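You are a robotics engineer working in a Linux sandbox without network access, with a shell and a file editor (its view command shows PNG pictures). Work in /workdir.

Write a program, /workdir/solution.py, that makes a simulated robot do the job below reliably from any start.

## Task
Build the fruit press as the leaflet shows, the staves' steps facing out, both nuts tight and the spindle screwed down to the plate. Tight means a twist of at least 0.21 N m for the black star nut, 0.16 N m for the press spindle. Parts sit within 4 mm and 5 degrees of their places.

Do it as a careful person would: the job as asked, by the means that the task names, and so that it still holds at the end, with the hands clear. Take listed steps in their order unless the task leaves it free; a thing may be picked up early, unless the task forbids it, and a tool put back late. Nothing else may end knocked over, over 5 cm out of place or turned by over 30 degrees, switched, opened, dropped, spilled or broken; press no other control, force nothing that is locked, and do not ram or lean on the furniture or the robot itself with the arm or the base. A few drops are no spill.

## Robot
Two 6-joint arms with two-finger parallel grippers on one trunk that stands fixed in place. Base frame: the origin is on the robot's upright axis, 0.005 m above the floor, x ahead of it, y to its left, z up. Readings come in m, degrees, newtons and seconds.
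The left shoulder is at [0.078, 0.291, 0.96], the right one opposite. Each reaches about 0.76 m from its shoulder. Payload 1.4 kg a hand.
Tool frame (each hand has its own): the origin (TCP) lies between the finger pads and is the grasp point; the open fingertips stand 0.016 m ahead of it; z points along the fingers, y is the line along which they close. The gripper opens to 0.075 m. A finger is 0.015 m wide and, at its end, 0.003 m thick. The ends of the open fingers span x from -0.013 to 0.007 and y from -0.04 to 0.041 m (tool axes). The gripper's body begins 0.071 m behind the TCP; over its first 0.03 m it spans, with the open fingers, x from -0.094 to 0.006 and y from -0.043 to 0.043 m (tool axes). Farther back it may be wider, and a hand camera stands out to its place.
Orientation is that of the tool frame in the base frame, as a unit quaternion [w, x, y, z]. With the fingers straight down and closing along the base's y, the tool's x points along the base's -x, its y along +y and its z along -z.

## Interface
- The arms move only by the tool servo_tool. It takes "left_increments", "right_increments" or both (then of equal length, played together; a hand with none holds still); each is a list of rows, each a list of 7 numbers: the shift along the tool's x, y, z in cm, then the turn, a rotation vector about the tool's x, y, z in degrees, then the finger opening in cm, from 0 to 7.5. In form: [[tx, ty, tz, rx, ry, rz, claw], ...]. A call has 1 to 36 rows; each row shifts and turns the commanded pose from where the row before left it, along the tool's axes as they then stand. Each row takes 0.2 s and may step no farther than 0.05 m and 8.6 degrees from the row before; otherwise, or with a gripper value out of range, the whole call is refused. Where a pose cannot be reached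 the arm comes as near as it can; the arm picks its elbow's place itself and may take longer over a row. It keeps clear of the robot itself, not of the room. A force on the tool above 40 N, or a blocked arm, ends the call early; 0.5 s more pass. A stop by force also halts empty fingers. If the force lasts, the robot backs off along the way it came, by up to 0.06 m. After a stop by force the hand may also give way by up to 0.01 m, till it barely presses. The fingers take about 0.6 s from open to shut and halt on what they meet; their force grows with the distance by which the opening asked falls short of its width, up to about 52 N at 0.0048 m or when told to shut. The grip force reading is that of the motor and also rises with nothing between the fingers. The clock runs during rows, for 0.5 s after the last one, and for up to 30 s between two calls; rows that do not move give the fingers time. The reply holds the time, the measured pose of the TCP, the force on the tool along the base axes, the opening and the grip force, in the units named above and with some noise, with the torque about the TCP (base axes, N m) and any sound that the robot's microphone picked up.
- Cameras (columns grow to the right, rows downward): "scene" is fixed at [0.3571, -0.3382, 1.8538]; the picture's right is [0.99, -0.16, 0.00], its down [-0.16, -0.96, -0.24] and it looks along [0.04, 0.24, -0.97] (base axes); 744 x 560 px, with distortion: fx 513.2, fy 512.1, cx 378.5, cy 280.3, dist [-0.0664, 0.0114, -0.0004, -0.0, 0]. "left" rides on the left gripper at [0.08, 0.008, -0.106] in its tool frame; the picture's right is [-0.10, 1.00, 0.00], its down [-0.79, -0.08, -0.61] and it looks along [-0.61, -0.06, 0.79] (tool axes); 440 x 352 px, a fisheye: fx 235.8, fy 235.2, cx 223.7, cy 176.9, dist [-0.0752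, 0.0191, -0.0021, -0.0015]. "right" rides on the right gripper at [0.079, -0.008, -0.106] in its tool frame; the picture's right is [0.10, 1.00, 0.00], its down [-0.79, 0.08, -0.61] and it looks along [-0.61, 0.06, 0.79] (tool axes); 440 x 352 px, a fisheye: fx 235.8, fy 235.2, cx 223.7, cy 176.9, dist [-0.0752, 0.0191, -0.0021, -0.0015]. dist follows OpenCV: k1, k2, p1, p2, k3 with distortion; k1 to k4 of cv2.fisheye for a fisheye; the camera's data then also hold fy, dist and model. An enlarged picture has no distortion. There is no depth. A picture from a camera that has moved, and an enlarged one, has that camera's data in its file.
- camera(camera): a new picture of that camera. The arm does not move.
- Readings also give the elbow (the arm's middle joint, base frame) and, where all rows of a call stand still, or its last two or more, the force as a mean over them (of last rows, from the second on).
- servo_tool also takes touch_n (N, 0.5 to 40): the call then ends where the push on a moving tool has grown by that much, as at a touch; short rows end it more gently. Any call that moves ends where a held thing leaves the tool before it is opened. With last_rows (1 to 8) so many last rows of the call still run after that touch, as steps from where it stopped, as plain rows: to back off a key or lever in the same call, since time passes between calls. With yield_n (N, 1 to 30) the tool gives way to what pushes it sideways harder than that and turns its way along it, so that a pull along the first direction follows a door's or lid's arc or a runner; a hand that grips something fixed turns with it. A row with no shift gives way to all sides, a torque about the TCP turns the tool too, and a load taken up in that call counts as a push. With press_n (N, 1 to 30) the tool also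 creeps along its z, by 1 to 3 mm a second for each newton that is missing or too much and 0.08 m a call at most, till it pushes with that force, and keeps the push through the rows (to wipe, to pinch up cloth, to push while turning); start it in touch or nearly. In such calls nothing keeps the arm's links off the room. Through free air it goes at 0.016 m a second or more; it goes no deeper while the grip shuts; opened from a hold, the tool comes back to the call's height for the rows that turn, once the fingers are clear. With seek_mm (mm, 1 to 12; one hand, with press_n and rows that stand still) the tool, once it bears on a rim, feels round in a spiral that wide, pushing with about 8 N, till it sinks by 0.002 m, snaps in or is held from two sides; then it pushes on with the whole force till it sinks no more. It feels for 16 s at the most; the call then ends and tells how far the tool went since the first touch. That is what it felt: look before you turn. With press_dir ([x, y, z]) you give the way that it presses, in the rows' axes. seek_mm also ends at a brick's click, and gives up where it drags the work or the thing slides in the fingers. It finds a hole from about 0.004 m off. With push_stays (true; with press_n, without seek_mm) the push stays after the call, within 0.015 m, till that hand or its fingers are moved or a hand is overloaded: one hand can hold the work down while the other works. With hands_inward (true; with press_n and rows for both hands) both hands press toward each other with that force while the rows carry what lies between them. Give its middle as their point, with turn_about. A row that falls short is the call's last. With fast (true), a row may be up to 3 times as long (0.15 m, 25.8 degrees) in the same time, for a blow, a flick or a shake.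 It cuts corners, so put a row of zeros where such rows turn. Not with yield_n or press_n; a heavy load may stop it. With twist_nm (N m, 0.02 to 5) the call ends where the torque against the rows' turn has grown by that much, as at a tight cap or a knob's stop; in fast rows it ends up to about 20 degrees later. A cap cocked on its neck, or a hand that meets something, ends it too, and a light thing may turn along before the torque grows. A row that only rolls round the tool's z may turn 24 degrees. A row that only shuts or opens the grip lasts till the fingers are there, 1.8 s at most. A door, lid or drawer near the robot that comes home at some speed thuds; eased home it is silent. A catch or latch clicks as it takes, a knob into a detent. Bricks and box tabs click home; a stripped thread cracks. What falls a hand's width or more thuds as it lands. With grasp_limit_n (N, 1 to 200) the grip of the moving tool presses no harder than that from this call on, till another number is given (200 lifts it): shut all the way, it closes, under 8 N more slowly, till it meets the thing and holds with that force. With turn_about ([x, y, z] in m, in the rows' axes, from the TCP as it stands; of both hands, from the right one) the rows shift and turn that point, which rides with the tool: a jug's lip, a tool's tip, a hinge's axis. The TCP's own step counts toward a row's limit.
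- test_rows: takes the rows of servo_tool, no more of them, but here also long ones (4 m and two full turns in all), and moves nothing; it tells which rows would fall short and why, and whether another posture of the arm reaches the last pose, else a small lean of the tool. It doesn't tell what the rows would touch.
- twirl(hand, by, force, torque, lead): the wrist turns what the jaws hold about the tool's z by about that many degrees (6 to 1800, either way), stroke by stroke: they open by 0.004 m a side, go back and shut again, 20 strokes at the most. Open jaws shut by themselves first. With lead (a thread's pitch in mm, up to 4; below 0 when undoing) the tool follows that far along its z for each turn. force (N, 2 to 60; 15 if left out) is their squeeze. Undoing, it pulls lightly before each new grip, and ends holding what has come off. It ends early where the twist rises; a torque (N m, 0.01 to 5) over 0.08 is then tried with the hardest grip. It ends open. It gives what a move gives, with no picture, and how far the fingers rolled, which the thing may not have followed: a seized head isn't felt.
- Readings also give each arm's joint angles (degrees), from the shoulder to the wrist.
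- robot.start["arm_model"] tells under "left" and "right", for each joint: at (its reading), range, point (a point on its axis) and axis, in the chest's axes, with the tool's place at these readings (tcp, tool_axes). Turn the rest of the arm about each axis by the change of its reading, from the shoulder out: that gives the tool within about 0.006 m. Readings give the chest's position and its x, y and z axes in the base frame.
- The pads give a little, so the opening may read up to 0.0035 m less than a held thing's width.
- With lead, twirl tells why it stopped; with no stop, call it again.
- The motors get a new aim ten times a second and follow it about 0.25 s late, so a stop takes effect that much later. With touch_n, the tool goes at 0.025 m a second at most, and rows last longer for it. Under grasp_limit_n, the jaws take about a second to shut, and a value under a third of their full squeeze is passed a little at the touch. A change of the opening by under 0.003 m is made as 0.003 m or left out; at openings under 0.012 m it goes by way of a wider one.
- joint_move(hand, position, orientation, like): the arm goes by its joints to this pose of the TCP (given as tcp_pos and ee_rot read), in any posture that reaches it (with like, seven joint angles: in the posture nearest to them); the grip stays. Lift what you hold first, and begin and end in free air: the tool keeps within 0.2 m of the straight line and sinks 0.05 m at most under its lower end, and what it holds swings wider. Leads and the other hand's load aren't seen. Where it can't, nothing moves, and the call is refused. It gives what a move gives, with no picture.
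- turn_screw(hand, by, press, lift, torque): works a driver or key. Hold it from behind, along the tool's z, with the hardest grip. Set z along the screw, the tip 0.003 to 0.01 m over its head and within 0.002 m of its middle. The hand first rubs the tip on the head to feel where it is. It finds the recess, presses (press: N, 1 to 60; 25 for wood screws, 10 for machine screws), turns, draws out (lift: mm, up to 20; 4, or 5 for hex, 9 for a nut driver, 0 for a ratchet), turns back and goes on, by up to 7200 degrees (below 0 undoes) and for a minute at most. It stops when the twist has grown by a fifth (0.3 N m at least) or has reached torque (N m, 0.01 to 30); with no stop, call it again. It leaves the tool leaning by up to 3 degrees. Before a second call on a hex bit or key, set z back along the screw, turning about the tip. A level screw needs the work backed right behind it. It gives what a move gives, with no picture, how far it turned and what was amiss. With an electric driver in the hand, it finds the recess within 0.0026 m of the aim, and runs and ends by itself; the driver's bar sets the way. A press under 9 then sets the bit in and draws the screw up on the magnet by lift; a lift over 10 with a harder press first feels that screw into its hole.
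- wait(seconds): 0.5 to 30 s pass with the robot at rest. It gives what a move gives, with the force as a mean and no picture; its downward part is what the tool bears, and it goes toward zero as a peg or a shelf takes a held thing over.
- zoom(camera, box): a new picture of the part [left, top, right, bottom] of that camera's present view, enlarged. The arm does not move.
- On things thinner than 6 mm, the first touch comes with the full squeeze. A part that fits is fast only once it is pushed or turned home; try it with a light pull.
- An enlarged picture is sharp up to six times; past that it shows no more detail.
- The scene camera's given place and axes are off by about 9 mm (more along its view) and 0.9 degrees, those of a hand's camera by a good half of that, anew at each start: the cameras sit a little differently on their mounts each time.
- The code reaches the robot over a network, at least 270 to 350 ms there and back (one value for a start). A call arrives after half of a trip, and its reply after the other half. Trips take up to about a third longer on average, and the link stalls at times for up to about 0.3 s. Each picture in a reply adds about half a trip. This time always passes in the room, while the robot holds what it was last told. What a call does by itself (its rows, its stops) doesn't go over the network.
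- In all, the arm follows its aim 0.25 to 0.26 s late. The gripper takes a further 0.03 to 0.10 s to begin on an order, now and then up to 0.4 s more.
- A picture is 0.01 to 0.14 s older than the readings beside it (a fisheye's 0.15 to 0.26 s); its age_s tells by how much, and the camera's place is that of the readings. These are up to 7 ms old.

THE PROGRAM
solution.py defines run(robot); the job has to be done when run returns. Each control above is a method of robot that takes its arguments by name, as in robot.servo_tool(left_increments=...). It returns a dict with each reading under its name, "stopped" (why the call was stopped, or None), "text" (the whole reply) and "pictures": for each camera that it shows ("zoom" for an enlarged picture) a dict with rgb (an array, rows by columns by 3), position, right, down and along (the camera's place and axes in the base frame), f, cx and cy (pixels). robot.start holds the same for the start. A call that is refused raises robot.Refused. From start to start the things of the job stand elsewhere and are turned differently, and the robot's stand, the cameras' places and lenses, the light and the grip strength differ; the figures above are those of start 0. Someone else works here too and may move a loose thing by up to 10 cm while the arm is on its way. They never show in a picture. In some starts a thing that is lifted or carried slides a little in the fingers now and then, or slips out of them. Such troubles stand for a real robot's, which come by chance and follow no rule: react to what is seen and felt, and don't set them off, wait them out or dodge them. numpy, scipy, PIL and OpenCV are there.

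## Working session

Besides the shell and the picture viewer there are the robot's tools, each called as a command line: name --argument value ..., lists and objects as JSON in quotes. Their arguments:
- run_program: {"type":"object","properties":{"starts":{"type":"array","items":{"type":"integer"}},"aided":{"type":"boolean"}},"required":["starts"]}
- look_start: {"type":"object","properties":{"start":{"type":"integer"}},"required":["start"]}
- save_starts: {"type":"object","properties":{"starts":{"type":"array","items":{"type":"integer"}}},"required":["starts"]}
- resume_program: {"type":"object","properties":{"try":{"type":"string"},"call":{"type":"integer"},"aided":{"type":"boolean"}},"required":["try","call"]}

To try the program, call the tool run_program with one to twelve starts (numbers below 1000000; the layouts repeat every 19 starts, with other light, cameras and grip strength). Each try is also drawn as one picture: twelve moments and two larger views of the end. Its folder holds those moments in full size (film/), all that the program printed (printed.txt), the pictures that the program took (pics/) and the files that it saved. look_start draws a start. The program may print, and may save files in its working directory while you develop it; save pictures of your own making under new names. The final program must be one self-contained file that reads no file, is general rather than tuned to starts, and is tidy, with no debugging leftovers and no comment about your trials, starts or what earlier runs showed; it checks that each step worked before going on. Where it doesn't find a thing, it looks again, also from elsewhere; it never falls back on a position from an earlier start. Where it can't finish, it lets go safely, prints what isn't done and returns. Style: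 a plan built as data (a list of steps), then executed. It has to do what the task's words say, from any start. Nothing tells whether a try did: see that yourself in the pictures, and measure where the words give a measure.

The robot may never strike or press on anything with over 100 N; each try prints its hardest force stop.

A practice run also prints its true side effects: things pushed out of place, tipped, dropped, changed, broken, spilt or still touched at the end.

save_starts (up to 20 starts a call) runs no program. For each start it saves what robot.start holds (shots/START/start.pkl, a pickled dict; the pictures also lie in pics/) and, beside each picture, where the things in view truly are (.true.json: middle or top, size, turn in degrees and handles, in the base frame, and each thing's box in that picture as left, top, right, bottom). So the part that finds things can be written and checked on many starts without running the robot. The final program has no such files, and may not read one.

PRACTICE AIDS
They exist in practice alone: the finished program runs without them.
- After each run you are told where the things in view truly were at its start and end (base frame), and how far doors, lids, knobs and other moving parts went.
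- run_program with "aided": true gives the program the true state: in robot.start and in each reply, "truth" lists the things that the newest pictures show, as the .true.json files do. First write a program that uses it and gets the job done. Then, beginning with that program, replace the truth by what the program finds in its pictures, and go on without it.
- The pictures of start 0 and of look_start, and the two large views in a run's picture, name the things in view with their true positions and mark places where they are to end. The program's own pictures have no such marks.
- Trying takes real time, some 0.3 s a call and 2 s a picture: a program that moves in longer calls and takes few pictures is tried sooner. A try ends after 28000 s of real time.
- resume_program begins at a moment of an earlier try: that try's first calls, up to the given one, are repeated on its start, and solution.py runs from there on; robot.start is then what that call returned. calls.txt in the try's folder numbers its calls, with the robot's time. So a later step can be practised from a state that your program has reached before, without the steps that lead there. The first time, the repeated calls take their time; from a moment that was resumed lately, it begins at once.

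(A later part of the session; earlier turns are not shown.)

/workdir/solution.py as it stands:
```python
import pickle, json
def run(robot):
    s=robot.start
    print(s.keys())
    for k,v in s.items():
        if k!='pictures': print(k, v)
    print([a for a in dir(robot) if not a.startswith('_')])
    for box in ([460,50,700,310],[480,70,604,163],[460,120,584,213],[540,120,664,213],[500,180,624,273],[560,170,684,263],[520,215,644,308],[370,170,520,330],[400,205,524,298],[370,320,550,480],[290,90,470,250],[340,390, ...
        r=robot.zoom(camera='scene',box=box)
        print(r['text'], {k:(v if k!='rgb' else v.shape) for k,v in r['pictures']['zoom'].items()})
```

```bash
cd /workdir; cat > tab.py <<'E'
import pickle, numpy as np, cv2, json
def truth(s):
    T={}
    for c in ('scene','left','right'):
        for t in json.load(open(f'shots/{s}/pics/000_{c}.true.json'))['things']:
            T[(t['name'],tuple(t['centre']))]=t
    return list(T.values())
if __name__=='__main__':
  L=np.array([.06,.3]);R=np.array([.06,-.3])
  for s0 in range(19):
   for s in (s0,s0+19)+((45,) if s0==7 else ()):
    d=pickle.load(open(f'shots/{s}/start.pkl','rb'))
    out=[]
    for t in truth(s):
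        c=np.array(t['centre'][:2])
        if 'base' in t['name']:
            a=np.radians(t['yaw']); c=c+0.04*np.array([-np.sin(a),np.cos(a)])
            out.append(f"B{t['centre']} {t['yaw']} L{np.linalg.norm(c-L):.2f} R{np.linalg.norm(c-R):.2f}")
        elif s==s0 or t['tilt'] or 'spin' in t['name']:
            l,r=np.linalg.norm(c-L),np.linalg.norm(c-R)
            out.append(t['name'].split()[-1][:3]+(f"L{l:.2f}" if l<r else f"R{r:.2f}")+(f"t{t['tilt']}" if t['tilt'] else '')+(str(t) if 'spin' in t['name'] else ''))
    print(s,np.round(d['pictures']['scene']['position'],2),' '.join(out))
E
python3 tab.py
```

```text
0 [ 0.36 -0.34  1.85] B[0.561, -0.039, 0.839] -84.0 L0.64 R0.60 cupR0.35 staL0.35 staL0.39 staL0.35 staL0.28 staL0.48 staL0.44 staL0.43 staL0.26 hooL0.54 hooR0.61 plaR0.45 croR0.56 nutR0.35 nutR0.38
19 [0.2  0.05 1.89] B[0.66, -0.029, 0.84] -84.0 L0.72 R0.70
1 [0.37 0.28 1.86] B[0.649, -0.097, 0.85] -85.0 L0.74 R0.66 cupR0.44 staL0.73 staL0.39 staL0.57 staL0.38 staL0.33 staL0.45 staL0.39 staL0.55 hooL0.66 hooR0.67 plaR0.46 croR0.36 nutL0.51 nutR0.49
20 [-0.09  1.37  1.83] B[0.547, -0.051, 0.848] -85.0 L0.63 R0.58
2 [0.11 0.08 2.16] B[0.55, -0.05, 0.838] -89.0 L0.63 R0.59 cupR0.34 staL0.63 staL0.37 staL0.29 staL0.25 staL0.41 staL0.23 staL0.38 staL0.49 hooL0.50 hooR0.59 plaR0.44 croR0.30 nutL0.38 nutR0.40
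21 [0.32 0.23 1.88] B[0.65, -0.04, 0.852] -89.0 L0.72 R0.68
3 [0.33 0.07 1.93] B[0.586, -0.2, 0.845] -98.0 L0.76 R0.57 cupR0.28 staR0.42 staL0.51 staL0.35 staL0.35 staL0.49 staL0.38 staL0.44 staL0.53 hooL0.61 hooR0.60 plaR0.40 croR0.35 nutR0.41 nutR0.34
22 [-0.37 -1.38  1.79] B[0.586, -0.2, 0.84] -98.0 L0.76 R0.57
4 [-0.47 -0.76  1.67] B[0.564, -0.092, 0.839] -95.0 L0.67 R0.58 cupR0.32 staL0.39 staL0.49 staL0.35 staL0.32 staL0.34 staL0.53 staL0.37 staL0.42 hooL0.59 hooR0.67 plaR0.38 croR0.29 nutL0.42 nutR0.38
23 [ 0.18 -0.15  1.95] B[0.609, -0.146, 0.851] -95.0 L0.74 R0.61
5 [0.37 0.22 1.86] B[0.68, 0.033, 0.834] -91.0 L0.71 R0.74 cupR0.48 staL0.40 staL0.40 staL0.46 staL0.39 staL0.58 staL0.55 staL0.41 staL0.44 hooL0.71 hooR0.65 plaR0.49 croR0.37 nutL0.38 nutL0.50
24 [ 0.24 -0.16  1.85] B[0.625, -0.012, 0.836] -91.0 L0.68 R0.67
6 [ 0.15 -0.23  1.98] B[0.477, -0.34, 0.845] -130.0 L0.80 R0.45 cupR0.24 staR0.44 staR0.34 staL0.64 staR0.29 staR0.66 staR0.55 staR0.41 staL0.68 hooR0.73 hooR0.45 plaR0.26 croR0.15 nutR0.61 nutR0.51
25 [ 0.32 -0.24  1.92] B[0.623, -0.401, 0.85] -85.0 L0.92 R0.61
7 [0.52 0.28 1.81] B[0.565, -0.151, 0.848] -128.0 L0.72 R0.55 cupR0.39 staL0.62 staL0.70 staL0.46 staL0.79 staR0.69t78 staR0.77 staL0.48 staL0.49 hooL0.75 hooR0.47 plaR0.34 croR0.12 nutR0.51 nutR0.45
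26 [0.43 0.2  1.87] B[0.557, -0.081, 0.834] -128.0 L0.67 R0.56 staL0.66t78
45 [0.09 0.13 1.84] B[0.565, -0.151, 0.847] -128.0 L0.72 R0.55 staR0.69t78
8 [0.36 0.07 1.88] B[0.555, -0.17, 0.84] -51.0 L0.69 R0.55 cupR0.37 staL0.57 staL0.63 staL0.52 staR0.46 staL0.70 staR0.66 staR0.80 staL0.45 hooL0.84 hooR0.36 plaR0.27 croR0.17 nutL0.50 nutL0.42
27 [0.01 0.37 2.16] B[0.555, -0.17, 0.84] -51.0 L0.69 R0.55
9 [ 0.23 -0.13  1.92] B[0.578, -0.07, 0.836] -93.0 L0.67 R0.60 cupR0.39 staL0.39 staL0.35 staL0.43 staL0.45 staL0.51 staL0.52 staL0.45 staL0.51 hooL0.61 hooR0.64 plaR0.41 croR0.31 nutL0.36 nutR0.40
28 [0.25 0.13 1.92] B[0.578, -0.07, 0.846] -93.0 L0.67 R0.60
10 [ 0.3  -0.08  1.95] B[0.596, -0.106, 0.837] -83.0 L0.70 R0.61 cupR0.35 staL0.40 staL0.44 staL0.63 staL0.32 staL0.40 staL0.57 staL0.52 staL0.35 hooL0.66 hooR0.72 plaR0.42 croR0.35 nutR0.43 nutR0.39
29 [ 0.2  -0.08  1.95] B[0.596, -0.106, 0.836] -83.0 L0.70 R0.61
11 [ 0.26 -0.07  1.93] B[0.603, -0.152, 0.84] -96.0 L0.74 R0.60 cupR0.36 staL0.41 staL0.48 staL0.54 staR0.70 staL0.39 staR0.45 staL0.44 staL0.57 hooL0.69 hooR0.69 plaR0.44 croR0.33 nutR0.41 nutR0.49
30 [0.32 0.15 1.93] B[0.603, -0.152, 0.838] -96.0 L0.74 R0.60
12 [0.53 0.2  1.84] B[0.53, -0.193, 0.842] -127.0 L0.72 R0.51 cupR0.30 staR0.64 staL0.68 staR0.52 staR0.38 staR0.68 staL0.45 staL0.54 staL0.44 hooR0.86 hooR0.37 plaR0.25 croR0.14 nutR0.46 nutL0.49
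31 [ 0.38 -0.06  1.87] B[0.478, -0.41, 0.848] -127.0 L0.86 R0.47
13 [0.06 0.28 2.18] B[0.689, 0.076, 0.85] -73.0 L0.70 R0.77 cupL0.54 staL0.40 staL0.51 staL0.43 staL0.63 staL0.73 staL0.52 staL0.36 staL0.35 hooL0.66 hooR0.73 plaR0.56 croR0.45 nutL0.46 nutR0.49
32 [0.35 0.37 1.84] B[0.689, 0.076, 0.853] -73.0 L0.70 R0.77
14 [0.09 0.04 1.85] B[0.618, -0.067, 0.84] -89.0 L0.70 R0.64 cupR0.41 staL0.49 staL0.35 staR0.47 staL0.33 staL0.49 staL0.43 staL0.49 staL0.48 hooL0.63 hooR0.61 plaR0.45 croR0.37 nutL0.40 nutR0.42
33 [0.16 0.06 1.88] B[0.618, -0.067, 0.836] -89.0 L0.70 R0.64
15 [0.12 0.28 1.84] B[0.524, -0.108, 0.838] -124.0 L0.66 R0.53 cupR0.36 staL0.49 staL0.44 staL0.67 staL0.44 staL0.60 staL0.59 staL0.46 staL0.44 hooL0.73 hooR0.35 plaR0.27 croR0.13 nutL0.45 nutL0.39
34 [0.35 0.17 1.9 ] B[0.524, -0.108, 0.837] -124.0 L0.66 R0.53
16 [0.4  0.26 1.85] B[0.613, -0.137, 0.835] -100.0 L0.74 R0.61 cupR0.35 staL0.61 staL0.46 staR0.47 staL0.37 staL0.54 staL0.36 staL0.56 staL0.40 hooL0.67 hooR0.60 plaR0.41 croR0.32 nutL0.49 nutR0.43
35 [0.26 0.06 1.92] B[0.569, -0.082, 0.848] -100.0 L0.67 R0.59
17 [0.16 0.14 1.87] B[0.565, -0.127, 0.835] -101.0 L0.70 R0.57 cupR0.30 staL0.34 staL0.31 staL0.38 staR0.44 staL0.48 staL0.49 staL0.72 staL0.39 hooL0.57 hooR0.56 plaR0.35 croR0.34 nutR0.39 nutR0.32
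36 [ 0.06 -0.1   2.23] B[0.565, -0.127, 0.839] -101.0 L0.70 R0.57
18 [0.22 0.13 1.91] B[0.592, -0.103, 0.842] -94.0 L0.70 R0.60 cupR0.36 staL0.42 staL0.36 staR0.48 staL0.48 staL0.54 staR0.75 staL0.51 staL0.38 hooL0.62 hooR0.61 plaR0.43 croR0.33 nutR0.45 nutR0.44
37 [ 0.34 -0.16  1.93] B[0.639, -0.156, 0.834] -94.0 L0.77 R0.63
```

save_starts --starts '[38,39,40,41,42,43,44,46,47,48,49,50,51,52,53,54,55,56,57,58]'

```text
shots/38: start.pkl, pics/000_scene.true.json, pics/000_right.true.json, pics/000_left.true.json
shots/39: start.pkl, pics/000_scene.true.json, pics/000_right.true.json, pics/000_left.true.json
shots/40: start.pkl, pics/000_scene.true.json, pics/000_right.true.json, pics/000_left.true.json
shots/41: start.pkl, pics/000_scene.true.json, pics/000_right.true.json, pics/000_left.true.json
shots/42: start.pkl, pics/000_scene.true.json, pics/000_right.true.json, pics/000_left.true.json
shots/43: start.pkl, pics/000_scene.true.json, pics/000_right.true.json, pics/000_left.true.json
shots/44: start.pkl, pics/000_scene.true.json, pics/000_right.true.json, pics/000_left.true.json
shots/46: start.pkl, pics/000_scene.true.json, pics/000_right.true.json, pics/000_left.true.json
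shots/47: start.pkl, pics/000_scene.true.json, pics/000_right.true.json, pics/000_left.true.json
shots/48: start.pkl, pics/000_scene.true.json, pics/000_right.true.json, pics/000_left.true.json
shots/49: start.pkl, pics/000_scene.true.json, pics/000_right.true.json, pics/000_left.true.json
shots/50: start.pkl, pics/000_scene.true.json, pics/000_right.true.json, pics/000_left.true.json
shots/51: start.pkl, pics/000_scene.true.json, pics/000_right.true.json, pics/000_left.true.json
shots/52: start.pkl, pics/000_scene.true.json, pics/000_right.true.json, pics/000_left.true.json
shots/53: start.pkl, pics/000_scene.true.json, pics/000_right.true.json, pics/000_left.true.json
shots/54: start.pkl, pics/000_scene.true.json, pics/000_right.true.json, pics/000_left.true.json
shots/55: start.pkl, pics/000_scene.true.json, pics/000_right.true.json, pics/000_left.true.json
shots/56: start.pkl, pics/000_scene.true.json, pics/000_right.true.json, pics/000_left.true.json
shots/57: start.pkl, pics/000_scene.true.json, pics/000_right.true.json, pics/000_left.true.json
shots/58: start.pkl, pics/000_scene.true.json, pics/000_right.true.json, pics/000_left.true.json
```

save_starts --starts '[59,60,61,62,63,64,65,66,67,68,69,70,71,72,73,74,75]'

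```text
shots/59: start.pkl, pics/000_scene.true.json, pics/000_right.true.json, pics/000_left.true.json
shots/60: start.pkl, pics/000_scene.true.json, pics/000_right.true.json, pics/000_left.true.json
shots/61: start.pkl, pics/000_scene.true.json, pics/000_right.true.json, pics/000_left.true.json
shots/62: start.pkl, pics/000_scene.true.json, pics/000_right.true.json, pics/000_left.true.json
shots/63: start.pkl, pics/000_scene.true.json, pics/000_right.true.json, pics/000_left.true.json
shots/64: start.pkl, pics/000_scene.true.json, pics/000_right.true.json, pics/000_left.true.json
shots/65: start.pkl, pics/000_scene.true.json, pics/000_right.true.json, pics/000_left.true.json
shots/66: start.pkl, pics/000_scene.true.json, pics/000_right.true.json, pics/000_left.true.json
shots/67: start.pkl, pics/000_scene.true.json, pics/000_right.true.json, pics/000_left.true.json
shots/68: start.pkl, pics/000_scene.true.json, pics/000_right.true.json, pics/000_left.true.json
shots/69: start.pkl, pics/000_scene.true.json, pics/000_right.true.json, pics/000_left.true.json
shots/70: start.pkl, pics/000_scene.true.json, pics/000_right.true.json, pics/000_left.true.json
shots/71: start.pkl, pics/000_scene.true.json, pics/000_right.true.json, pics/000_left.true.json
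shots/72: start.pkl, pics/000_scene.true.json, pics/000_right.true.json, pics/000_left.true.json
shots/73: start.pkl, pics/000_scene.true.json, pics/000_right.true.json, pics/000_left.true.json
shots/74: start.pkl, pics/000_scene.true.json, pics/000_right.true.json, pics/000_left.true.json
shots/75: start.pkl, pics/000_scene.true.json, pics/000_right.true.json, pics/000_left.true.json
```

```bash
cd /workdir; cat > tab2.py <<'E'
from tab import *
L=np.array([.06,.3]);R=np.array([.06,-.3])
for s0 in range(19):
  seen=set()
  for s in range(s0,76,19):
    d=pickle.load(open(f'shots/{s}/start.pkl','rb'))
    out={}
    for t in truth(s):
        c=np.array(t['centre'][:2])
        if 'base' in t['name']:
            a=np.radians(t['yaw']); c=c+0.04*np.array([-np.sin(a),np.cos(a)])
            b=f"B{t['centre'][:2]} {t['yaw']:.0f} L{np.linalg.norm(c-L):.2f} R{np.linalg.norm(c-R):.2f}"
        else:
            l,r=np.linalg.norm(c-L),np.linalg.norm(c-R)
            k=t['name'].split()[-1][:3]+('B' if 'wide' in t['name'] else '')
            out[k]=max(out.get(k,0),min(l,r))
    tilt=np.degrees(np.arccos(-d['pictures']['scene']['along'][2]))
    if b in seen: print(s,f'cam{tilt:.0f} same'); continue
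    seen.add(b)
    print(s,f'cam{tilt:.0f}',b,' '.join(f'{k}{v:.2f}' for k,v in out.items()))
E
python3 tab2.py
```

```text
0 cam14 B[0.561, -0.039] -84 L0.64 R0.60 cup0.35 sta0.48 hooB0.54 hoo0.61 pla0.45 cro0.56 nut0.38
19 cam18 B[0.66, -0.029] -84 L0.72 R0.70 cup0.45 sta0.58 hooB0.64 hoo0.70 pla0.55 cro0.66 nut0.47
38 cam18 B[0.605, 0.016] -84 L0.65 R0.67 cup0.40 sta0.53 hooB0.58 hoo0.65 pla0.50 cro0.59 nut0.45
57 cam19 B[0.715, -0.073] -84 L0.79 R0.73 cup0.50 sta0.63 hooB0.70 hoo0.76 pla0.60 cro0.72 nut0.50
1 cam15 B[0.649, -0.097] -85 L0.74 R0.66 cup0.44 sta0.73 hooB0.66 hoo0.67 pla0.46 cro0.36 nut0.51
20 cam56 B[0.547, -0.051] -85 L0.63 R0.58 cup0.38 sta0.63 hooB0.55 hoo0.57 pla0.36 cro0.26 nut0.44
39 cam51 same
58 cam21 same
2 cam18 B[0.55, -0.05] -89 L0.63 R0.59 cup0.34 sta0.63 hooB0.50 hoo0.59 pla0.44 cro0.30 nut0.40
21 cam14 B[0.65, -0.04] -89 L0.72 R0.68 cup0.44 sta0.73 hooB0.59 hoo0.69 pla0.54 cro0.40 nut0.48
40 cam48 same
59 cam18 same
3 cam12 B[0.586, -0.2] -98 L0.76 R0.57 cup0.28 sta0.53 hooB0.61 hoo0.60 pla0.40 cro0.35 nut0.41
22 cam56 same
41 cam46 same
60 cam16 same
4 cam54 B[0.564, -0.092] -95 L0.67 R0.58 cup0.32 sta0.53 hooB0.59 hoo0.67 pla0.38 cro0.29 nut0.42
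23 cam19 B[0.609, -0.146] -95 L0.74 R0.61 cup0.35 sta0.57 hooB0.65 hoo0.73 pla0.43 cro0.35 nut0.49
42 cam53 same
61 cam15 same
5 cam13 B[0.68, 0.033] -91 L0.71 R0.74 cup0.48 sta0.58 hooB0.71 hoo0.65 pla0.49 cro0.37 nut0.50
24 cam16 B[0.625, -0.012] -91 L0.68 R0.67 cup0.41 sta0.52 hooB0.66 hoo0.59 pla0.43 cro0.31 nut0.47
43 cam7 same
62 cam38 same
6 cam14 B[0.477, -0.34] -130 L0.80 R0.45 cup0.24 sta0.68 hooB0.73 hoo0.45 pla0.26 cro0.15 nut0.61
25 cam16 B[0.623, -0.401] -85 L0.92 R0.61 cup0.45 sta0.73 hooB0.65 hoo0.83 pla0.59 cro0.54 nut0.63
44 cam13 B[0.668, -0.347] -85 L0.91 R0.65 cup0.47 sta0.77 hooB0.70 hoo0.84 pla0.60 cro0.54 nut0.69
63 cam17 B[0.483, -0.41] -130 L0.86 R0.47 cup0.25 sta0.70 hooB0.72 hoo0.52 pla0.31 cro0.21 nut0.61
7 cam15 B[0.565, -0.151] -128 L0.72 R0.55 cup0.39 sta0.79 hooB0.75 hoo0.47 pla0.34 cro0.12 nut0.51
26 cam9 B[0.557, -0.081] -128 L0.67 R0.56 cup0.42 sta0.78 hooB0.72 hoo0.45 pla0.33 cro0.13 nut0.47
45 cam25 same
64 cam15 B[0.586, 0.051] -83 L0.62 R0.67 cup0.45 sta0.66 hooB0.54 hoo0.70 pla0.55 cro0.37 nut0.46
8 cam9 B[0.555, -0.17] -51 L0.69 R0.55 cup0.37 sta0.80 hooB0.84 hoo0.36 pla0.27 cro0.17 nut0.50
27 cam22 same
46 cam9 same
65 cam9 same
9 cam15 B[0.578, -0.07] -93 L0.67 R0.60 cup0.39 sta0.52 hooB0.61 hoo0.64 pla0.41 cro0.31 nut0.40
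28 cam13 same
47 cam7 same
66 cam15 B[0.626, -0.123] -93 L0.74 R0.63 cup0.41 sta0.58 hooB0.67 hoo0.70 pla0.46 cro0.36 nut0.43
10 cam8 B[0.596, -0.106] -83 L0.70 R0.61 cup0.35 sta0.63 hooB0.66 hoo0.72 pla0.42 cro0.35 nut0.43
29 cam15 same
48 cam12 same
67 cam19 same
11 cam13 B[0.603, -0.152] -96 L0.74 R0.60 cup0.36 sta0.70 hooB0.69 hoo0.69 pla0.44 cro0.33 nut0.49
30 cam12 same
49 cam13 B[0.658, -0.108] -96 L0.76 R0.66 cup0.43 sta0.74 hooB0.74 hoo0.73 pla0.49 cro0.37 nut0.53
68 cam15 same
12 cam17 B[0.53, -0.193] -127 L0.72 R0.51 cup0.30 sta0.68 hooB0.86 hoo0.37 pla0.25 cro0.14 nut0.49
31 cam15 B[0.478, -0.41] -127 L0.86 R0.47 cup0.23 sta0.64 hooB0.77 hoo0.46 pla0.28 cro0.21 nut0.47
50 cam7 B[0.484, -0.481] -127 L0.93 R0.50 cup0.26 sta0.66 hooB0.78 hoo0.52 pla0.34 cro0.28 nut0.44
69 cam18 B[0.574, 0.093] -82 L0.59 R0.68 cup0.44 sta0.69 hooB0.68 hoo0.61 pla0.45 cro0.35 nut0.33
13 cam24 B[0.689, 0.076] -73 L0.70 R0.77 cup0.54 sta0.73 hooB0.66 hoo0.73 pla0.56 cro0.45 nut0.49
32 cam15 same
51 cam4 same
70 cam8 same
14 cam20 B[0.618, -0.067] -89 L0.70 R0.64 cup0.41 sta0.49 hooB0.63 hoo0.61 pla0.45 cro0.37 nut0.42
33 cam15 same
52 cam17 same
71 cam21 same
15 cam23 B[0.524, -0.108] -124 L0.66 R0.53 cup0.36 sta0.67 hooB0.73 hoo0.35 pla0.27 cro0.13 nut0.45
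34 cam10 same
53 cam8 B[0.678, -0.088] -79 L0.76 R0.69 cup0.46 sta0.59 hooB0.67 hoo0.70 pla0.53 cro0.46 nut0.52
72 cam8 same
16 cam15 B[0.613, -0.137] -100 L0.74 R0.61 cup0.35 sta0.61 hooB0.67 hoo0.60 pla0.41 cro0.32 nut0.49
35 cam8 B[0.569, -0.082] -100 L0.67 R0.59 cup0.33 sta0.55 hooB0.62 hoo0.54 pla0.37 cro0.27 nut0.42
54 cam11 B[0.657, -0.192] -100 L0.81 R0.64 cup0.37 sta0.67 hooB0.72 hoo0.65 pla0.46 cro0.37 nut0.52
73 cam7 same
17 cam16 B[0.565, -0.127] -101 L0.70 R0.57 cup0.30 sta0.72 hooB0.57 hoo0.56 pla0.35 cro0.34 nut0.39
36 cam15 same
55 cam53 same
74 cam10 same
18 cam15 B[0.592, -0.103] -94 L0.70 R0.60 cup0.36 sta0.75 hooB0.62 hoo0.61 pla0.43 cro0.33 nut0.45
37 cam9 B[0.639, -0.156] -94 L0.77 R0.63 cup0.39 sta0.77 hooB0.68 hoo0.67 pla0.48 cro0.39 nut0.46
56 cam16 same
75 cam22 same
```

```bash
cd /workdir; mkdir -p dev; cat > dev/k0.py <<'E'
import numpy as np, pickle, time, sys, os
from scipy.spatial.transform import Rotation as Rot
def rv(v): return Rot.from_rotvec(v).as_matrix()
def lg(R): return Rot.from_matrix(R).as_rotvec()
def T_(R,p):
    T=np.eye(4);T[:3,:3]=R;T[:3,3]=p;return T
def pose(r,h):
    q=r[h+'_ee_rot']; return T_(Rot.from_quat([q[1],q[2],q[3],q[0]]).as_matrix(),r[h+'_tcp_pos'])
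def quat(T):
    q=Rot.from_matrix(T[:3,:3]).as_quat(); return [float(q[3]),*map(float,q[:3])]
def fk(m,q,chest):
    T=np.eye(4)
    for a,p,ax,qq in zip(m['at'],m['point'],m['axis'],q):
        ax=np.array(ax); n=np.linalg.norm(ax)
        if n<.5: continue
        R=rv(ax/n*np.radians(qq-a)); T=T@T_(R,np.array(p)-R@p)
    return chest@T@T_(np.array(m['tool_axes']).T,m['tcp'])
def tool(p,head=0,tilt=0,roll=0):
    R=rv([0,0,np.radians(head)])@rv([0,-np.radians(tilt),0])@np.diag([-1.,1,-1])@rv([0,0,np.radians(roll)])
    return T_(R,p)
def rows(A,B,w,step=.03,ang=7):
    D=np.linalg.inv(A)@B
    n=int(max(1,np.ceil(np.linalg.norm(D[:3,3])/step),np.ceil(np.degrees(np.linalg.norm(lg(D[:3,:3])))/ang)))
    out=[];P=A
    for i in range(1,n+1):
        Q=A@T_(rv(lg(D[:3,:3])*i/n),D[:3,3]*i/n)
        d=np.linalg.inv(P)@Q;P=Q
        out.append([*map(float,d[:3,3]*100),*map(float,np.degrees(lg(d[:3,:3]))),w])
    return out
E
cat dev/k0.py > solution.py; cat >> solution.py <<'E'
def run(robot):
    print(os.getcwd(), sys.path, os.listdir('.'), os.path.exists('/workdir/dev/k0.py'), os.cpu_count())
    r=robot.start
    chest=T_(np.array(r['chest axes']).T,r['chest position'])
    h='right'
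    def show(tag,r,C):
        P=pose(r,h); F=fk(robot.start['arm_model'][h],r[h+'_joint angles'],chest)
        print(tag,r['time_s'],'err mm',np.round((P-C)[:3,3]*1e3,1),'deg',np.round(np.degrees(lg(P[:3,:3]@C[:3,:3].T)),2),'fk',np.round((F-P)[:3,3]*1e3,1),np.round(np.degrees(lg(P[:3,:3]@F[:3,:3].T)),2),r[h+'_joint angles'],r[h+'_contact_force'],r[h+'_torque'],r['stopped'],list(r['pictures']),round(time.time()-t0,1))
    t0=time.time()
    C=pose(r,h)
    G=tool([.35,-.3,1.0])
    r=robot.servo_tool(right_increments=rows(C,G,7.5));C=G;show('mv',r,C);print(r['text'])
    for i in range(2):
        r=robot.servo_tool(right_increments=[[0,0,0,0,0,0,7.5]]);show('zero',r,C)
    for d in [(1,0,0)]*4+[(-1,0,0)]*5+[(0,1,0)]*4+[(0,-1,0)]*5+[(0,0,1)]*4+[(0,0,-1)]*5:
        G=C.copy();G[:3,3]+=np.array(d)*.002
        r=robot.servo_tool(right_increments=rows(C,G,7.5));C=G;show(d,r,C)
    r=robot.wait(seconds=2);show('wait',r,C);print(r['text'])
    t=robot.test_rows(right_increments=rows(C,tool([.7,-.3,.9]),7.5));print(t)
    G=tool([.5,-.2,1.0],20,45)
    r=robot.joint_move(hand=h,position=G[:3,3].tolist(),orientation=quat(G));C=G;show('jm',r,C);print(r['text'])
    r=robot.camera(camera='right');print(r.keys(),r['text'],time.time()-t0)
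    r=robot.zoom(camera='right',box=[110,88,330,264]);print(r.keys(),r['text'],time.time()-t0,{k:(v if k!='rgb' else v.shape) for k,v in r['pictures']['zoom'].items()})
    r=robot.zoom(camera='right',box=[0,0,440,352]);print(r['text'],time.time()-t0,{k:(v if k!='rgb' else v.shape) for k,v in r['pictures']['zoom'].items()})
    r=robot.zoom(camera='right',box=[300,100,400,180]);print(r['text'],time.time()-t0,{k:(v if k!='rgb' else v.shape) for k,v in r['pictures']['zoom'].items()})
    r=robot.zoom(camera='right',box=[200,100,240,280]);print(r['text'],time.time()-t0,{k:(v if k!='rgb' else v.shape) for k,v in r['pictures']['zoom'].items()})
    G=tool([.5,-.2,.99],20,45)
    r=robot.joint_move(hand=h,position=G[:3,3].tolist(),orientation=quat(G));C=G;show('jm',r,C)
E
```

```text
(no output)
```

run_program --starts '[0]'

```text
start 0: the program ran to its end; ended at 39 s after 39 calls; force stops 0; side effects: none; picture: runs/006_start0/film.png
truly, at the start (base frame, m): fruit press base middle [0.561, -0.039, 0.839], turned -84.0 degrees; white juice cup middle [0.406, -0.288, 0.752], turned 168.0 degrees; oak stave middle [0.403, 0.362, 0.783], turned 146.0 degrees; oak stave middle [0.39, 0.087, 0.783], turned 12.0 degrees; oak stave middle [0.331, 0.073, 0.783], turned -130.0 degrees; oak stave middle [0.322, 0.203, 0.783], turned 155.0 degrees; oak stave middle [0.534, 0.353, 0.783], turned -41.0 degrees; oak stave middle [0.493, 0.198, 0.783], turned 101.0 degrees; oak stave middle [0.403, 0.036, 0.783], turned -81.0 degrees; oak stave middle [0.317, 0.252, 0.783], turned 161.0 degrees; wide black hoop middle [0.594, 0.218, 0.743], turned -90.0 degrees; narrow steel hoop middle [0.665, -0.31, 0.743], turned -81.0 degrees; oak pressing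 plate middle [0.509, -0.286, 0.783], turned 98.0 degrees; red crossbar middle [0.592, -0.483, 0.746], turned 177.0 degrees; black star nut middle [0.381, -0.16, 0.743], turned -113.0 degrees; black star nut middle [0.374, -0.089, 0.743], turned 11.0 degrees
truly, at the end (base frame, m): fruit press base middle [0.561, -0.039, 0.839], turned -84.0 degrees; white juice cup middle [0.406, -0.288, 0.752], turned 168.0 degrees; oak stave middle [0.403, 0.362, 0.783], turned 146.0 degrees; oak stave middle [0.39, 0.087, 0.783], turned 12.0 degrees; oak stave middle [0.331, 0.073, 0.783], turned -130.0 degrees; oak stave middle [0.322, 0.203, 0.783], turned 155.0 degrees; oak stave middle [0.534, 0.353, 0.783], turned -41.0 degrees; oak stave middle [0.493, 0.198, 0.783], turned 101.0 degrees; oak stave middle [0.403, 0.036, 0.783], turned -81.0 degrees; oak stave middle [0.317, 0.252, 0.783], turned 161.0 degrees; wide black hoop middle [0.594, 0.218, 0.743], turned -90.0 degrees; narrow steel hoop middle [0.665, -0.31, 0.743], turned -81.0 degrees; oak pressing plate middle [0.509, -0.286, 0.783], turned 98.0 degrees; red crossbar middle [0.592, -0.483, 0.746], turned 177.0 degrees; black star nut middle [0.381, -0.16, 0.743], turned -113.0 degrees; black star nut middle [0.374, -0.089, 0.743], turned 11.0 degrees
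eg [-1.05  5.06 -1.87] fk [-0.3  0.3  0.3] [ 0.01 -0.01 -0.06] [11.1, 11.1, 0.0, 97.5, 31.8, 85.0, -5.0] [7.4, 1.3, 3.7] [-0.06, 0.15, -0.13] None [] 18.9
time_s: 35.9
left_tcp_pos: [0.2977, 0.1494, 1.0255]
left_ee_rot: [0.002, 0.005, 1.0, -0.011]
left_contact_force: [1.0, 0.2, 0.2]
left_torque: [-0.01, -0.02, 0.01]
left_width: 0.0752
left_grasp_force: 0.1
left_joint angles: [27.6, 10.5, 0.0, 82.7, 86.0, 89.0, 27.1]
left_elbow: [0.12, 0.2681, 1.2199]
right_tcp_pos: [0.4914, -0.2047, 0.9847]
right_ee_rot: [0.336, -0.146, 0.929, 0.059]
right_contact_force: [7.4, 1.3, 3.7]
right_torque: [-0.06, 0.15, -0.13]
right_width: 0.0752
right_grasp_force: 0.0
right_joint angles: [11.1, 11.1, 0.0, 97.5, 31.8, 85.0, -5.0]
right_elbow: [0.1301, -0.286, 1.219]
chest position: [-0.0, -0.0001, 0.9601]
chest axes: [[1.0, 0.0, 0.0], [0.0, 1.0, 0.0], [0.0, 0.0, 1.0]]
dict_keys(['stopped', 'text', 'taken', 'pictures']) taken 19.674609661102295
dict_keys(['stopped', 'text', '1.69 times; it has an f, cx and cy of its own', 'pictures']) 1.69 times; it has an f, cx and cy of its own 20.284252405166626 {'position': array([ 0.3791, -0.2519,  1.0148]), 'right': array([-0.3854,  0.9204, -0.0648]), 'down': array([0.1266, 0.1223, 0.9844]), 'along': array([ 0.914 ,  0.3712, -0.1636]), 'f': 399.5, 'cx': 228.9, 'cy': 221.9, 'age_s': 0.178, 'rgb': (440, 440, 3)}
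0.44 times; it has an f, cx and cy of its own 21.12714123725891 {'position': array([ 0.3794, -0.2517,  1.0147]), 'right': array([-0.3855,  0.9204, -0.0651]), 'down': array([0.1241, 0.1216, 0.9848]), 'along': array([ 0.9143,  0.3715, -0.1612]), 'f': 102.6, 'cx': 219.8, 'cy': 219.8, 'age_s': 0.193, 'rgb': (440, 440, 3)}
2.61 times; it has an f, cx and cy of its own 21.732571840286255 {'position': array([ 0.3794, -0.2517,  1.0147]), 'right': array([-0.3855,  0.9204, -0.0651]), 'down': array([0.1241, 0.1216, 0.9848]), 'along': array([ 0.9143,  0.3715, -0.1611]), 'f': 614.4, 'cx': -207.8, 'cy': 356.0, 'age_s': 0.177, 'rgb': (440, 440, 3)}
2.27 times; it has an f, cx and cy of its own 22.275468349456787 {'position': array([ 0.3794, -0.2517,  1.0147]), 'right': array([-0.3855,  0.9204, -0.0651]), 'down': array([0.1241, 0.1216, 0.9848]), 'along': array([ 0.9143,  0.3715, -0.1611]), 'f': 535.1, 'cx': 229.0, 'cy': 183.8, 'age_s': 0.208, 'rgb': (440, 440, 3)}
jm 39.3 err mm [-0.4 -2.3 -7.7] deg [-0.62  1.96 -1.29] fk [-0.2  0.6 -0.1] [ 0.01 -0.09 -0.08] [11.2, 10.8, 0.0, 100.0, 26.6, 84.8, -5.5] [6.4, 1.9, 2.8] [-0.05, 0.14, -0.08] None [] 22.9
```

```bash
cd /workdir; cat $(ls -d runs/* | tail -1)/printed.txt
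```

```text
mv 1.9 err mm [-8.8 -1.3  0. ] deg [0.34 1.15 1.37] fk [0.1 0.4 0.4] [-0.07  0.05 -0.05] [-0.2, 12.8, 0.0, 85.9, 82.4, 89.6, -1.6] [-7.1, 0.1, -3.8] [0.05, 0.1, 0.06] None [] 1.0
time_s: 1.9
left_tcp_pos: [0.2977, 0.1494, 1.0255]
left_ee_rot: [0.002, 0.005, 1.0, -0.011]
left_contact_force: [0.3, 0.2, -0.6]
left_torque: [-0.04, 0.0, 0.01]
left_width: 0.0752
left_grasp_force: 0.0
left_joint angles: [27.6, 10.5, 0.0, 82.7, 86.0, 89.0, 27.1]
left_elbow: [0.12, 0.2681, 1.2199]
right_tcp_pos: [0.3412, -0.3013, 1.0]
right_ee_rot: [-0.01, -0.012, 1.0, 0.003]
right_contact_force: [-7.1, 0.1, -3.8]
right_torque: [0.05, 0.1, 0.06]
right_width: 0.0752
right_grasp_force: 0.1
right_joint angles: [-0.2, 12.8, 0.0, 85.9, 82.4, 89.6, -1.6]
right_elbow: [0.1379, -0.3001, 1.2171]
right joints allow a turn about the tool's z of: [120.0, -120.0]
chest position: [-0.0, -0.0001, 0.9601]
chest axes: [[1.0, 0.0, 0.0], [0.0, 1.0, 0.0], [0.0, 0.0, 1.0]]
zero 2.9 err mm [-8.7 -0.5  0.1] deg [0.46 1.15 0.57] fk [-0.   0.2  0.3] [ 0.05  0.05 -0.05] [-0.2, 12.8, 0.0, 85.9, 82.4, 89.6, -0.8] [-7.0, -0.2, -3.3] [0.05, 0.13, 0.11] None [] 1.5
zero 3.9 err mm [-8.7 -0.5  0.1] deg [0.46 1.15 0.57] fk [-0.   0.2  0.3] [ 0.05  0.05 -0.05] [-0.2, 12.8, 0.0, 85.9, 82.4, 89.6, -0.8] [-7.3, 0.0, -3.3] [0.09, 0.08, 0.09] None [] 2.0
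(1, 0, 0) 4.9 err mm [-7.7 -0.4  1.6] deg [0.34 0.57 0.46] fk [0.2 0.1 0.3] [-0.06 -0.02 -0.06] [-0.2, 13.1, 0.0, 85.1, 82.4, 89.6, -0.7] [-7.0, -0.6, -3.8] [0.06, 0.07, 0.12] None [] 2.5
(1, 0, 0) 6.0 err mm [-8.3 -0.3  0.8] deg [0.34 0.69 0.46] fk [0.2 0.  0.3] [-0.06 -0.01 -0.06] [-0.2, 13.5, 0.0, 84.8, 82.4, 89.6, -0.7] [-7.6, -0.7, -3.9] [0.1, 0.03, 0.1] None [] 3.0
(1, 0, 0) 7.0 err mm [-8.4 -0.5  0.6] deg [0.34 0.57 0.46] fk [0.5 0.2 0.4] [-0.06 -0.02 -0.06] [-0.2, 13.9, 0.0, 84.3, 82.4, 89.6, -0.7] [-7.2, -0.3, -4.2] [0.03, 0.04, 0.07] None [] 3.7
(1, 0, 0) 8.0 err mm [-7.5 -0.4  0.8] deg [0.34 0.46 0.46] fk [0.2 0.1 0. ] [-0.06 -0.04 -0.06] [-0.2, 14.4, 0.0, 83.7, 82.4, 89.6, -0.7] [-7.7, -0.6, -4.3] [0.07, 0.06, 0.08] None [] 4.2
(-1, 0, 0) 9.0 err mm [-5.4 -0.2  1. ] deg [0.34 0.46 0.46] fk [ 0.1 -0.1 -0.2] [-0.06 -0.04 -0.06] [-0.2, 14.4, 0.0, 83.7, 82.4, 89.6, -0.7] [-5.6, -0.4, -2.3] [0.09, 0.03, 0.09] None [] 4.6
(-1, 0, 0) 10.0 err mm [-3.5 -0.1  1. ] deg [0.34 0.46 0.46] fk [ 0.1 -0.1  0.3] [-0.06  0.06  0.04] [-0.2, 14.3, 0.0, 83.7, 82.4, 89.6, -0.6] [-2.6, -1.4, -1.5] [0.04, 0.09, 0.08] None [] 5.1
(-1, 0, 0) 11.0 err mm [-1.5 -0.1  1. ] deg [0.46 0.34 0.46] fk [-0.2 -0.1 -0.1] [ 0.06 -0.15  0.03] [-0.2, 14.3, 0.0, 83.8, 82.4, 89.6, -0.6] [1.0, -0.9, 0.8] [0.06, 0.01, 0.08] None [] 5.7
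(-1, 0, 0) 12.1 err mm [ 0.4 -0.1  1. ] deg [0.46 0.34 0.46] fk [-0.1 -0.1 -0.1] [ 0.06 -0.15  0.03] [-0.2, 14.3, 0.0, 83.8, 82.4, 89.6, -0.6] [4.0, -0.6, 2.7] [0.07, 0.09, 0.09] None [] 6.4
(-1, 0, 0) 13.1 err mm [ 1.   0.  -0.2] deg [0.46 0.69 0.34] fk [0.1 0.3 0.5] [ 0.06 -0.01 -0.18] [-0.1, 14.2, 0.0, 84.1, 82.4, 89.6, -0.6] [5.5, 0.4, 3.0] [0.09, 0.09, 0.08] None [] 6.9
(0, 1, 0) 14.1 err mm [ 0.8 -1.1 -0.5] deg [0.34 0.8  0.34] fk [-0.1  0.1  0.5] [-0.06  0.    0.02] [0.0, 14.2, 0.0, 84.2, 82.4, 89.6, -0.3] [5.0, -1.7, 3.1] [0.04, 0.11, 0.08] None [] 7.4
(0, 1, 0) 15.1 err mm [ 0.5 -2.1 -0.5] deg [0.34 0.92 0.34] fk [-0.1  0.3 -0.3] [-0.05 -0.08  0.02] [0.2, 14.3, 0.0, 84.3, 82.4, 89.6, -0.1] [5.6, -1.0, 3.5] [0.04, 0.08, 0.07] None [] 7.9
(0, 1, 0) 16.1 err mm [ 0.7 -1.8 -0.6] deg [0.34 0.92 0.34] fk [-0.4  0.3  0.2] [-0.05  0.01  0.02] [0.6, 14.2, 0.0, 84.3, 82.4, 89.6, 0.3] [6.0, -0.7, 2.9] [0.05, 0.08, 0.07] None [] 8.4
(0, 1, 0) 17.1 err mm [ 0.7 -1.7 -0.7] deg [0.34 0.92 0.34] fk [-0.   0.5  0.2] [-0.04  0.01 -0.08] [1.0, 14.3, 0.0, 84.2, 82.4, 89.6, 0.6] [3.9, -1.2, 1.7] [0.06, 0.05, 0.06] None [] 9.2
(0, -1, 0) 18.1 err mm [ 0.7  0.1 -0.7] deg [0.34 0.92 0.34] fk [-0.   0.2  0.2] [-0.04  0.01  0.12] [0.9, 14.3, 0.0, 84.2, 82.4, 89.6, 0.7] [4.7, -0.7, 2.9] [0.09, 0.11, 0.05] None [] 9.7
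(0, -1, 0) 19.1 err mm [ 0.4  1.3 -0.5] deg [0.34 0.92 0.11] fk [-0.1 -0.   0.1] [-0.04  0.01 -0.01] [0.7, 14.2, 0.0, 84.3, 82.4, 89.6, 0.6] [5.1, 0.0, 3.5] [0.06, 0.01, 0.01] None [] 10.1
(0, -1, 0) 20.1 err mm [ 0.4  2.8 -0.5] deg [0.34 0.92 0.  ] fk [-0.1 -0.   0.1] [-0.04  0.01 -0.02] [0.6, 14.2, 0.0, 84.3, 82.4, 89.6, 0.6] [6.3, 0.9, 2.3] [0.04, 0.06, -0.02] None [] 10.6
(0, -1, 0) 21.1 err mm [ 0.5  3.7 -0.6] deg [ 0.46  0.92 -0.11] fk [-0.2  0.5  0.2] [ 0.07  0.01 -0.04] [0.5, 14.2, 0.0, 84.3, 82.4, 89.6, 0.6] [6.9, 0.8, 2.6] [0.03, 0.09, -0.02] None [] 11.1
(0, -1, 0) 22.2 err mm [ 0.4  3.8 -0.5] deg [ 0.34  0.92 -0.57] fk [-0.1 -0.1  0.1] [-0.05  0.02  0.01] [0.0, 14.2, 0.0, 84.3, 82.4, 89.6, 0.6] [5.0, 1.7, 3.1] [0.03, 0.07, -0.07] None [] 11.9
(0, 0, 1) 23.2 err mm [ 0.3  3.7 -2.5] deg [ 0.34  0.92 -0.57] fk [0.5 0.  0. ] [-0.05  0.02  0.01] [0.0, 14.3, 0.0, 84.2, 82.4, 89.6, 0.6] [3.5, 1.5, 0.4] [0.09, 0.03, -0.04] None [] 12.3
(0, 0, 1) 24.2 err mm [ 0.2  3.7 -4.4] deg [ 0.34  0.92 -0.57] fk [0.1 0.  0. ] [-0.05 -0.08  0.01] [0.0, 14.3, 0.0, 84.2, 82.5, 89.6, 0.6] [1.6, 0.8, -0.9] [0.07, -0.01, -0.06] None [] 12.8
(0, 0, 1) 25.2 err mm [ 0.   3.7 -6.3] deg [ 0.34  1.03 -0.57] fk [ 0.3  0.  -0.1] [-0.05  0.03  0.01] [0.0, 14.3, 0.0, 84.2, 82.5, 89.6, 0.6] [0.3, 1.4, -2.3] [0.04, -0.04, -0.04] None [] 13.3
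(0, 0, 1) 26.2 err mm [-0.1  3.6 -8.3] deg [ 0.46  1.15 -0.46] fk [ 0.   0.1 -0. ] [0.07 0.04 0.12] [0.0, 14.3, 0.0, 84.2, 82.6, 89.6, 0.6] [-0.6, 1.1, -2.7] [0.05, -0.05, -0.07] None [] 13.8
(0, 0, -1) 27.2 err mm [ 0.1  3.6 -6.4] deg [ 0.46  1.03 -0.57] fk [0.2 0.1 0. ] [0.07 0.03 0.01] [0.0, 14.3, 0.0, 84.2, 82.5, 89.6, 0.6] [0.0, 1.1, -1.6] [0.06, -0.04, -0.08] None [] 14.5
(0, 0, -1) 28.3 err mm [ 0.3  3.6 -4.4] deg [ 0.46  0.92 -0.57] fk [0.  0.1 0. ] [ 0.07 -0.09  0.  ] [0.0, 14.3, 0.0, 84.2, 82.5, 89.6, 0.6] [1.2, 0.3, 0.0] [0.04, -0.02, -0.07] None [] 15.0
(0, 0, -1) 29.3 err mm [ 0.4  3.5 -2.5] deg [ 0.46  0.92 -0.57] fk [0.3 0.2 0.5] [0.07 0.11 0.  ] [0.0, 14.2, 0.0, 84.2, 82.4, 89.6, 0.6] [3.2, 1.4, 0.4] [0.07, 0.03, -0.05] None [] 15.5
(0, 0, -1) 30.4 err mm [ 0.5  3.5 -0.6] deg [ 0.46  0.92 -0.57] fk [-0.2  0.2  0.2] [0.07 0.01 0.  ] [0.0, 14.2, 0.0, 84.3, 82.4, 89.6, 0.6] [7.1, 1.0, 3.0] [0.06, 0.1, -0.04] None [] 16.0
(0, 0, -1) 31.4 err mm [-0.5  3.3 -0.3] deg [ 0.46  1.15 -0.46] fk [0.1 0.4 0.4] [0.07 0.04 0.12] [0.0, 14.2, 0.0, 84.7, 82.2, 89.6, 0.6] [6.2, 1.5, 3.2] [0.06, 0.07, -0.07] None [] 16.5
wait 34.2 err mm [-0.3  3.3 -0.3] deg [ 0.46  1.15 -0.46] fk [-0.1  0.4  0.4] [0.07 0.04 0.12] [0.0, 14.2, 0.0, 84.7, 82.2, 89.6, 0.6] [6.3, 0.4, 3.0] [0.05, 0.07, -0.04] None [] 18.0
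time_s: 34.2
left_tcp_pos: [0.2977, 0.1494, 1.0255]
left_ee_rot: [0.002, 0.005, 1.0, -0.011]
left_contact_force: [0.6, 0.1, -0.5]
left_mean force: [0.15, -0.24, 0.26]
left_torque: [0.01, 0.01, 0.01]
left_width: 0.0752
left_grasp_force: 0.0
left_joint angles: [27.6, 10.5, 0.0, 82.7, 86.0, 89.0, 27.1]
left_elbow: [0.12, 0.2681, 1.2199]
right_tcp_pos: [0.3477, -0.2987, 0.9977]
right_ee_rot: [-0.01, 0.004, 1.0, 0.004]
right_contact_force: [6.3, 0.4, 3.0]
right_mean force: [6.16, 0.86, 3.38]
right_torque: [0.05, 0.07, -0.04]
right_width: 0.0752
right_grasp_force: 0.1
right_joint angles: [0.0, 14.2, 0.0, 84.7, 82.2, 89.6, 0.6]
right_elbow: [0.1453, -0.3, 1.2158]
chest position: [-0.0, -0.0001, 0.9601]
chest axes: [[1.0, 0.0, 0.0], [0.0, 1.0, 0.0], [0.0, 0.0, 1.0]]
{'stopped': None, 'text': 'right hand would fall short: row 5, 6, 7, 8, 9, 10, 11, 12, 13 (row 5: joint 4 at its end (1 is at the shoulder); short by 0.019 m and 0.0 degrees; no clear posture reaches the last pose from here)', 'right hand would fall short': 'row 5, 6, 7, 8, 9, 10, 11, 12, 13 (row 5: joint 4 at its end (1 is at the shoulder); short by 0.019 m and 0.0 degrees; no clear posture reaches the last pose from here)', 'pictures': {}}
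jm 35.9 err mm [ -8.6  -4.7 -15.3] deg [-1.05  5.06 -1.87] fk [-0.3  0.3  0.3] [ 0.01 -0.01 -0.06] [11.1, 11.1, 0.0, 97.5, 31.8, 85.0, -5.0] [7.4, 1.3, 3.7] [-0.06, 0.15, -0.13] None [] 18.9
time_s: 35.9
left_tcp_pos: [0.2977, 0.1494, 1.0255]
left_ee_rot: [0.002, 0.005, 1.0, -0.011]
left_contact_force: [1.0, 0.2, 0.2]
left_torque: [-0.01, -0.02, 0.01]
left_width: 0.0752
left_grasp_force: 0.1
left_joint angles: [27.6, 10.5, 0.0, 82.7, 86.0, 89.0, 27.1]
left_elbow: [0.12, 0.2681, 1.2199]
right_tcp_pos: [0.4914, -0.2047, 0.9847]
right_ee_rot: [0.336, -0.146, 0.929, 0.059]
right_contact_force: [7.4, 1.3, 3.7]
right_torque: [-0.06, 0.15, -0.13]
right_width: 0.0752
right_grasp_force: 0.0
right_joint angles: [11.1, 11.1, 0.0, 97.5, 31.8, 85.0, -5.0]
right_elbow: [0.1301, -0.286, 1.219]
chest position: [-0.0, -0.0001, 0.9601]
chest axes: [[1.0, 0.0, 0.0], [0.0, 1.0, 0.0], [0.0, 0.0, 1.0]]
dict_keys(['stopped', 'text', 'taken', 'pictures']) taken 19.674609661102295
dict_keys(['stopped', 'text', '1.69 times; it has an f, cx and cy of its own', 'pictures']) 1.69 times; it has an f, cx and cy of its own 20.284252405166626 {'position': array([ 0.3791, -0.2519,  1.0148]), 'right': array([-0.3854,  0.9204, -0.0648]), 'down': array([0.1266, 0.1223, 0.9844]), 'along': array([ 0.914 ,  0.3712, -0.1636]), 'f': 399.5, 'cx': 228.9, 'cy': 221.9, 'age_s': 0.178, 'rgb': (440, 440, 3)}
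0.44 times; it has an f, cx and cy of its own 21.12714123725891 {'position': array([ 0.3794, -0.2517,  1.0147]), 'right': array([-0.3855,  0.9204, -0.0651]), 'down': array([0.1241, 0.1216, 0.9848]), 'along': array([ 0.9143,  0.3715, -0.1612]), 'f': 102.6, 'cx': 219.8, 'cy': 219.8, 'age_s': 0.193, 'rgb': (440, 440, 3)}
2.61 times; it has an f, cx and cy of its own 21.732571840286255 {'position': array([ 0.3794, -0.2517,  1.0147]), 'right': array([-0.3855,  0.9204, -0.0651]), 'down': array([0.1241, 0.1216, 0.9848]), 'along': array([ 0.9143,  0.3715, -0.1611]), 'f': 614.4, 'cx': -207.8, 'cy': 356.0, 'age_s': 0.177, 'rgb': (440, 440, 3)}
2.27 times; it has an f, cx and cy of its own 22.275468349456787 {'position': array([ 0.3794, -0.2517,  1.0147]), 'right': array([-0.3855,  0.9204, -0.0651]), 'down': array([0.1241, 0.1216, 0.9848]), 'along': array([ 0.9143,  0.3715, -0.1611]), 'f': 535.1, 'cx': 229.0, 'cy': 183.8, 'age_s': 0.208, 'rgb': (440, 440, 3)}
jm 39.3 err mm [-0.4 -2.3 -7.7] deg [-0.62  1.96 -1.29] fk [-0.2  0.6 -0.1] [ 0.01 -0.09 -0.08] [11.2, 10.8, 0.0, 100.0, 26.6, 84.8, -5.5] [6.4, 1.9, 2.8] [-0.05, 0.14, -0.08] None [] 22.9
```

```bash
cd /workdir; cat > mt.py <<'E'
import sys,cv2,numpy as np,glob,os
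# usage: mt.py out cols scale files...
out,cols,sc=sys.argv[1],int(sys.argv[2]),float(sys.argv[3])
ims=[]
for f in sys.argv[4:]:
    im=cv2.imread(f); im=cv2.resize(im,None,fx=sc,fy=sc,interpolation=cv2.INTER_CUBIC if sc>1 else cv2.INTER_AREA)
    cv2.putText(im,os.path.basename(f)[:-4],(3,12),0,.42,(0,255,255),1); ims.append(im)
H=max(i.shape[0] for i in ims);W=max(i.shape[1] for i in ims)
n=-(-len(ims)//cols)
o=np.zeros((H*n,W*cols,3),np.uint8)
for k,i in enumerate(ims): o[k//cols*H:k//cols*H+i.shape[0],k%cols*W:k%cols*W+i.shape[1]]=i
cv2.imwrite(out,o)
E
python3 mt.py v/a.png 3 1 runs/006_start0/pics/00[1-3]*.png
```

```text
[ WARN:0@0.006] global loadsave.cpp:275 findDecoder imread_('runs/006_start0/pics/00[1-3]*.png'): can't open/read file: check file path/integrity
Traceback (most recent call last):
  File "/workdir/mt.py", line 6, in <module>
    im=cv2.imread(f); im=cv2.resize(im,None,fx=sc,fy=sc,interpolation=cv2.INTER_CUBIC if sc>1 else cv2.INTER_AREA)
                         ~~~~~~~~~~^^^^^^^^^^^^^^^^^^^^^^^^^^^^^^^^^^^^^^^^^^^^^^^^^^^^^^^^^^^^^^^^^^^^^^^^^^^^^^^
cv2.error: OpenCV(4.12.0) /io/opencv/modules/imgproc/src/resize.cpp:4208: error: (-215:Assertion failed) !ssize.empty() in function 'resize'
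```

View /workdir/v/a.png

```text
The path /workdir/v/a.png does not exist. Please provide a valid path.
```

```bash
cd /workdir; ls runs/006_start0/pics/; python3 mt.py v/a.png 3 1 runs/006_start0/pics/0[1-9]*.png; tail -8 runs/006_start0/calls.txt
```

```text
000_left.json
000_left.png
000_right.json
000_right.png
000_scene.json
000_scene.png
040_right.json
040_right.png
041_zoom.json
041_zoom.png
043_zoom.json
043_zoom.png
044_zoom.json
044_zoom.png
045_zoom.json
045_zoom.png
32 34.5 s test_rows
33 35.9 s joint_move
34 36.2 s camera
35 36.7 s zoom
36 37.1 s zoom
37 37.6 s zoom
38 38.0 s zoom
39 39.3 s joint_move
```

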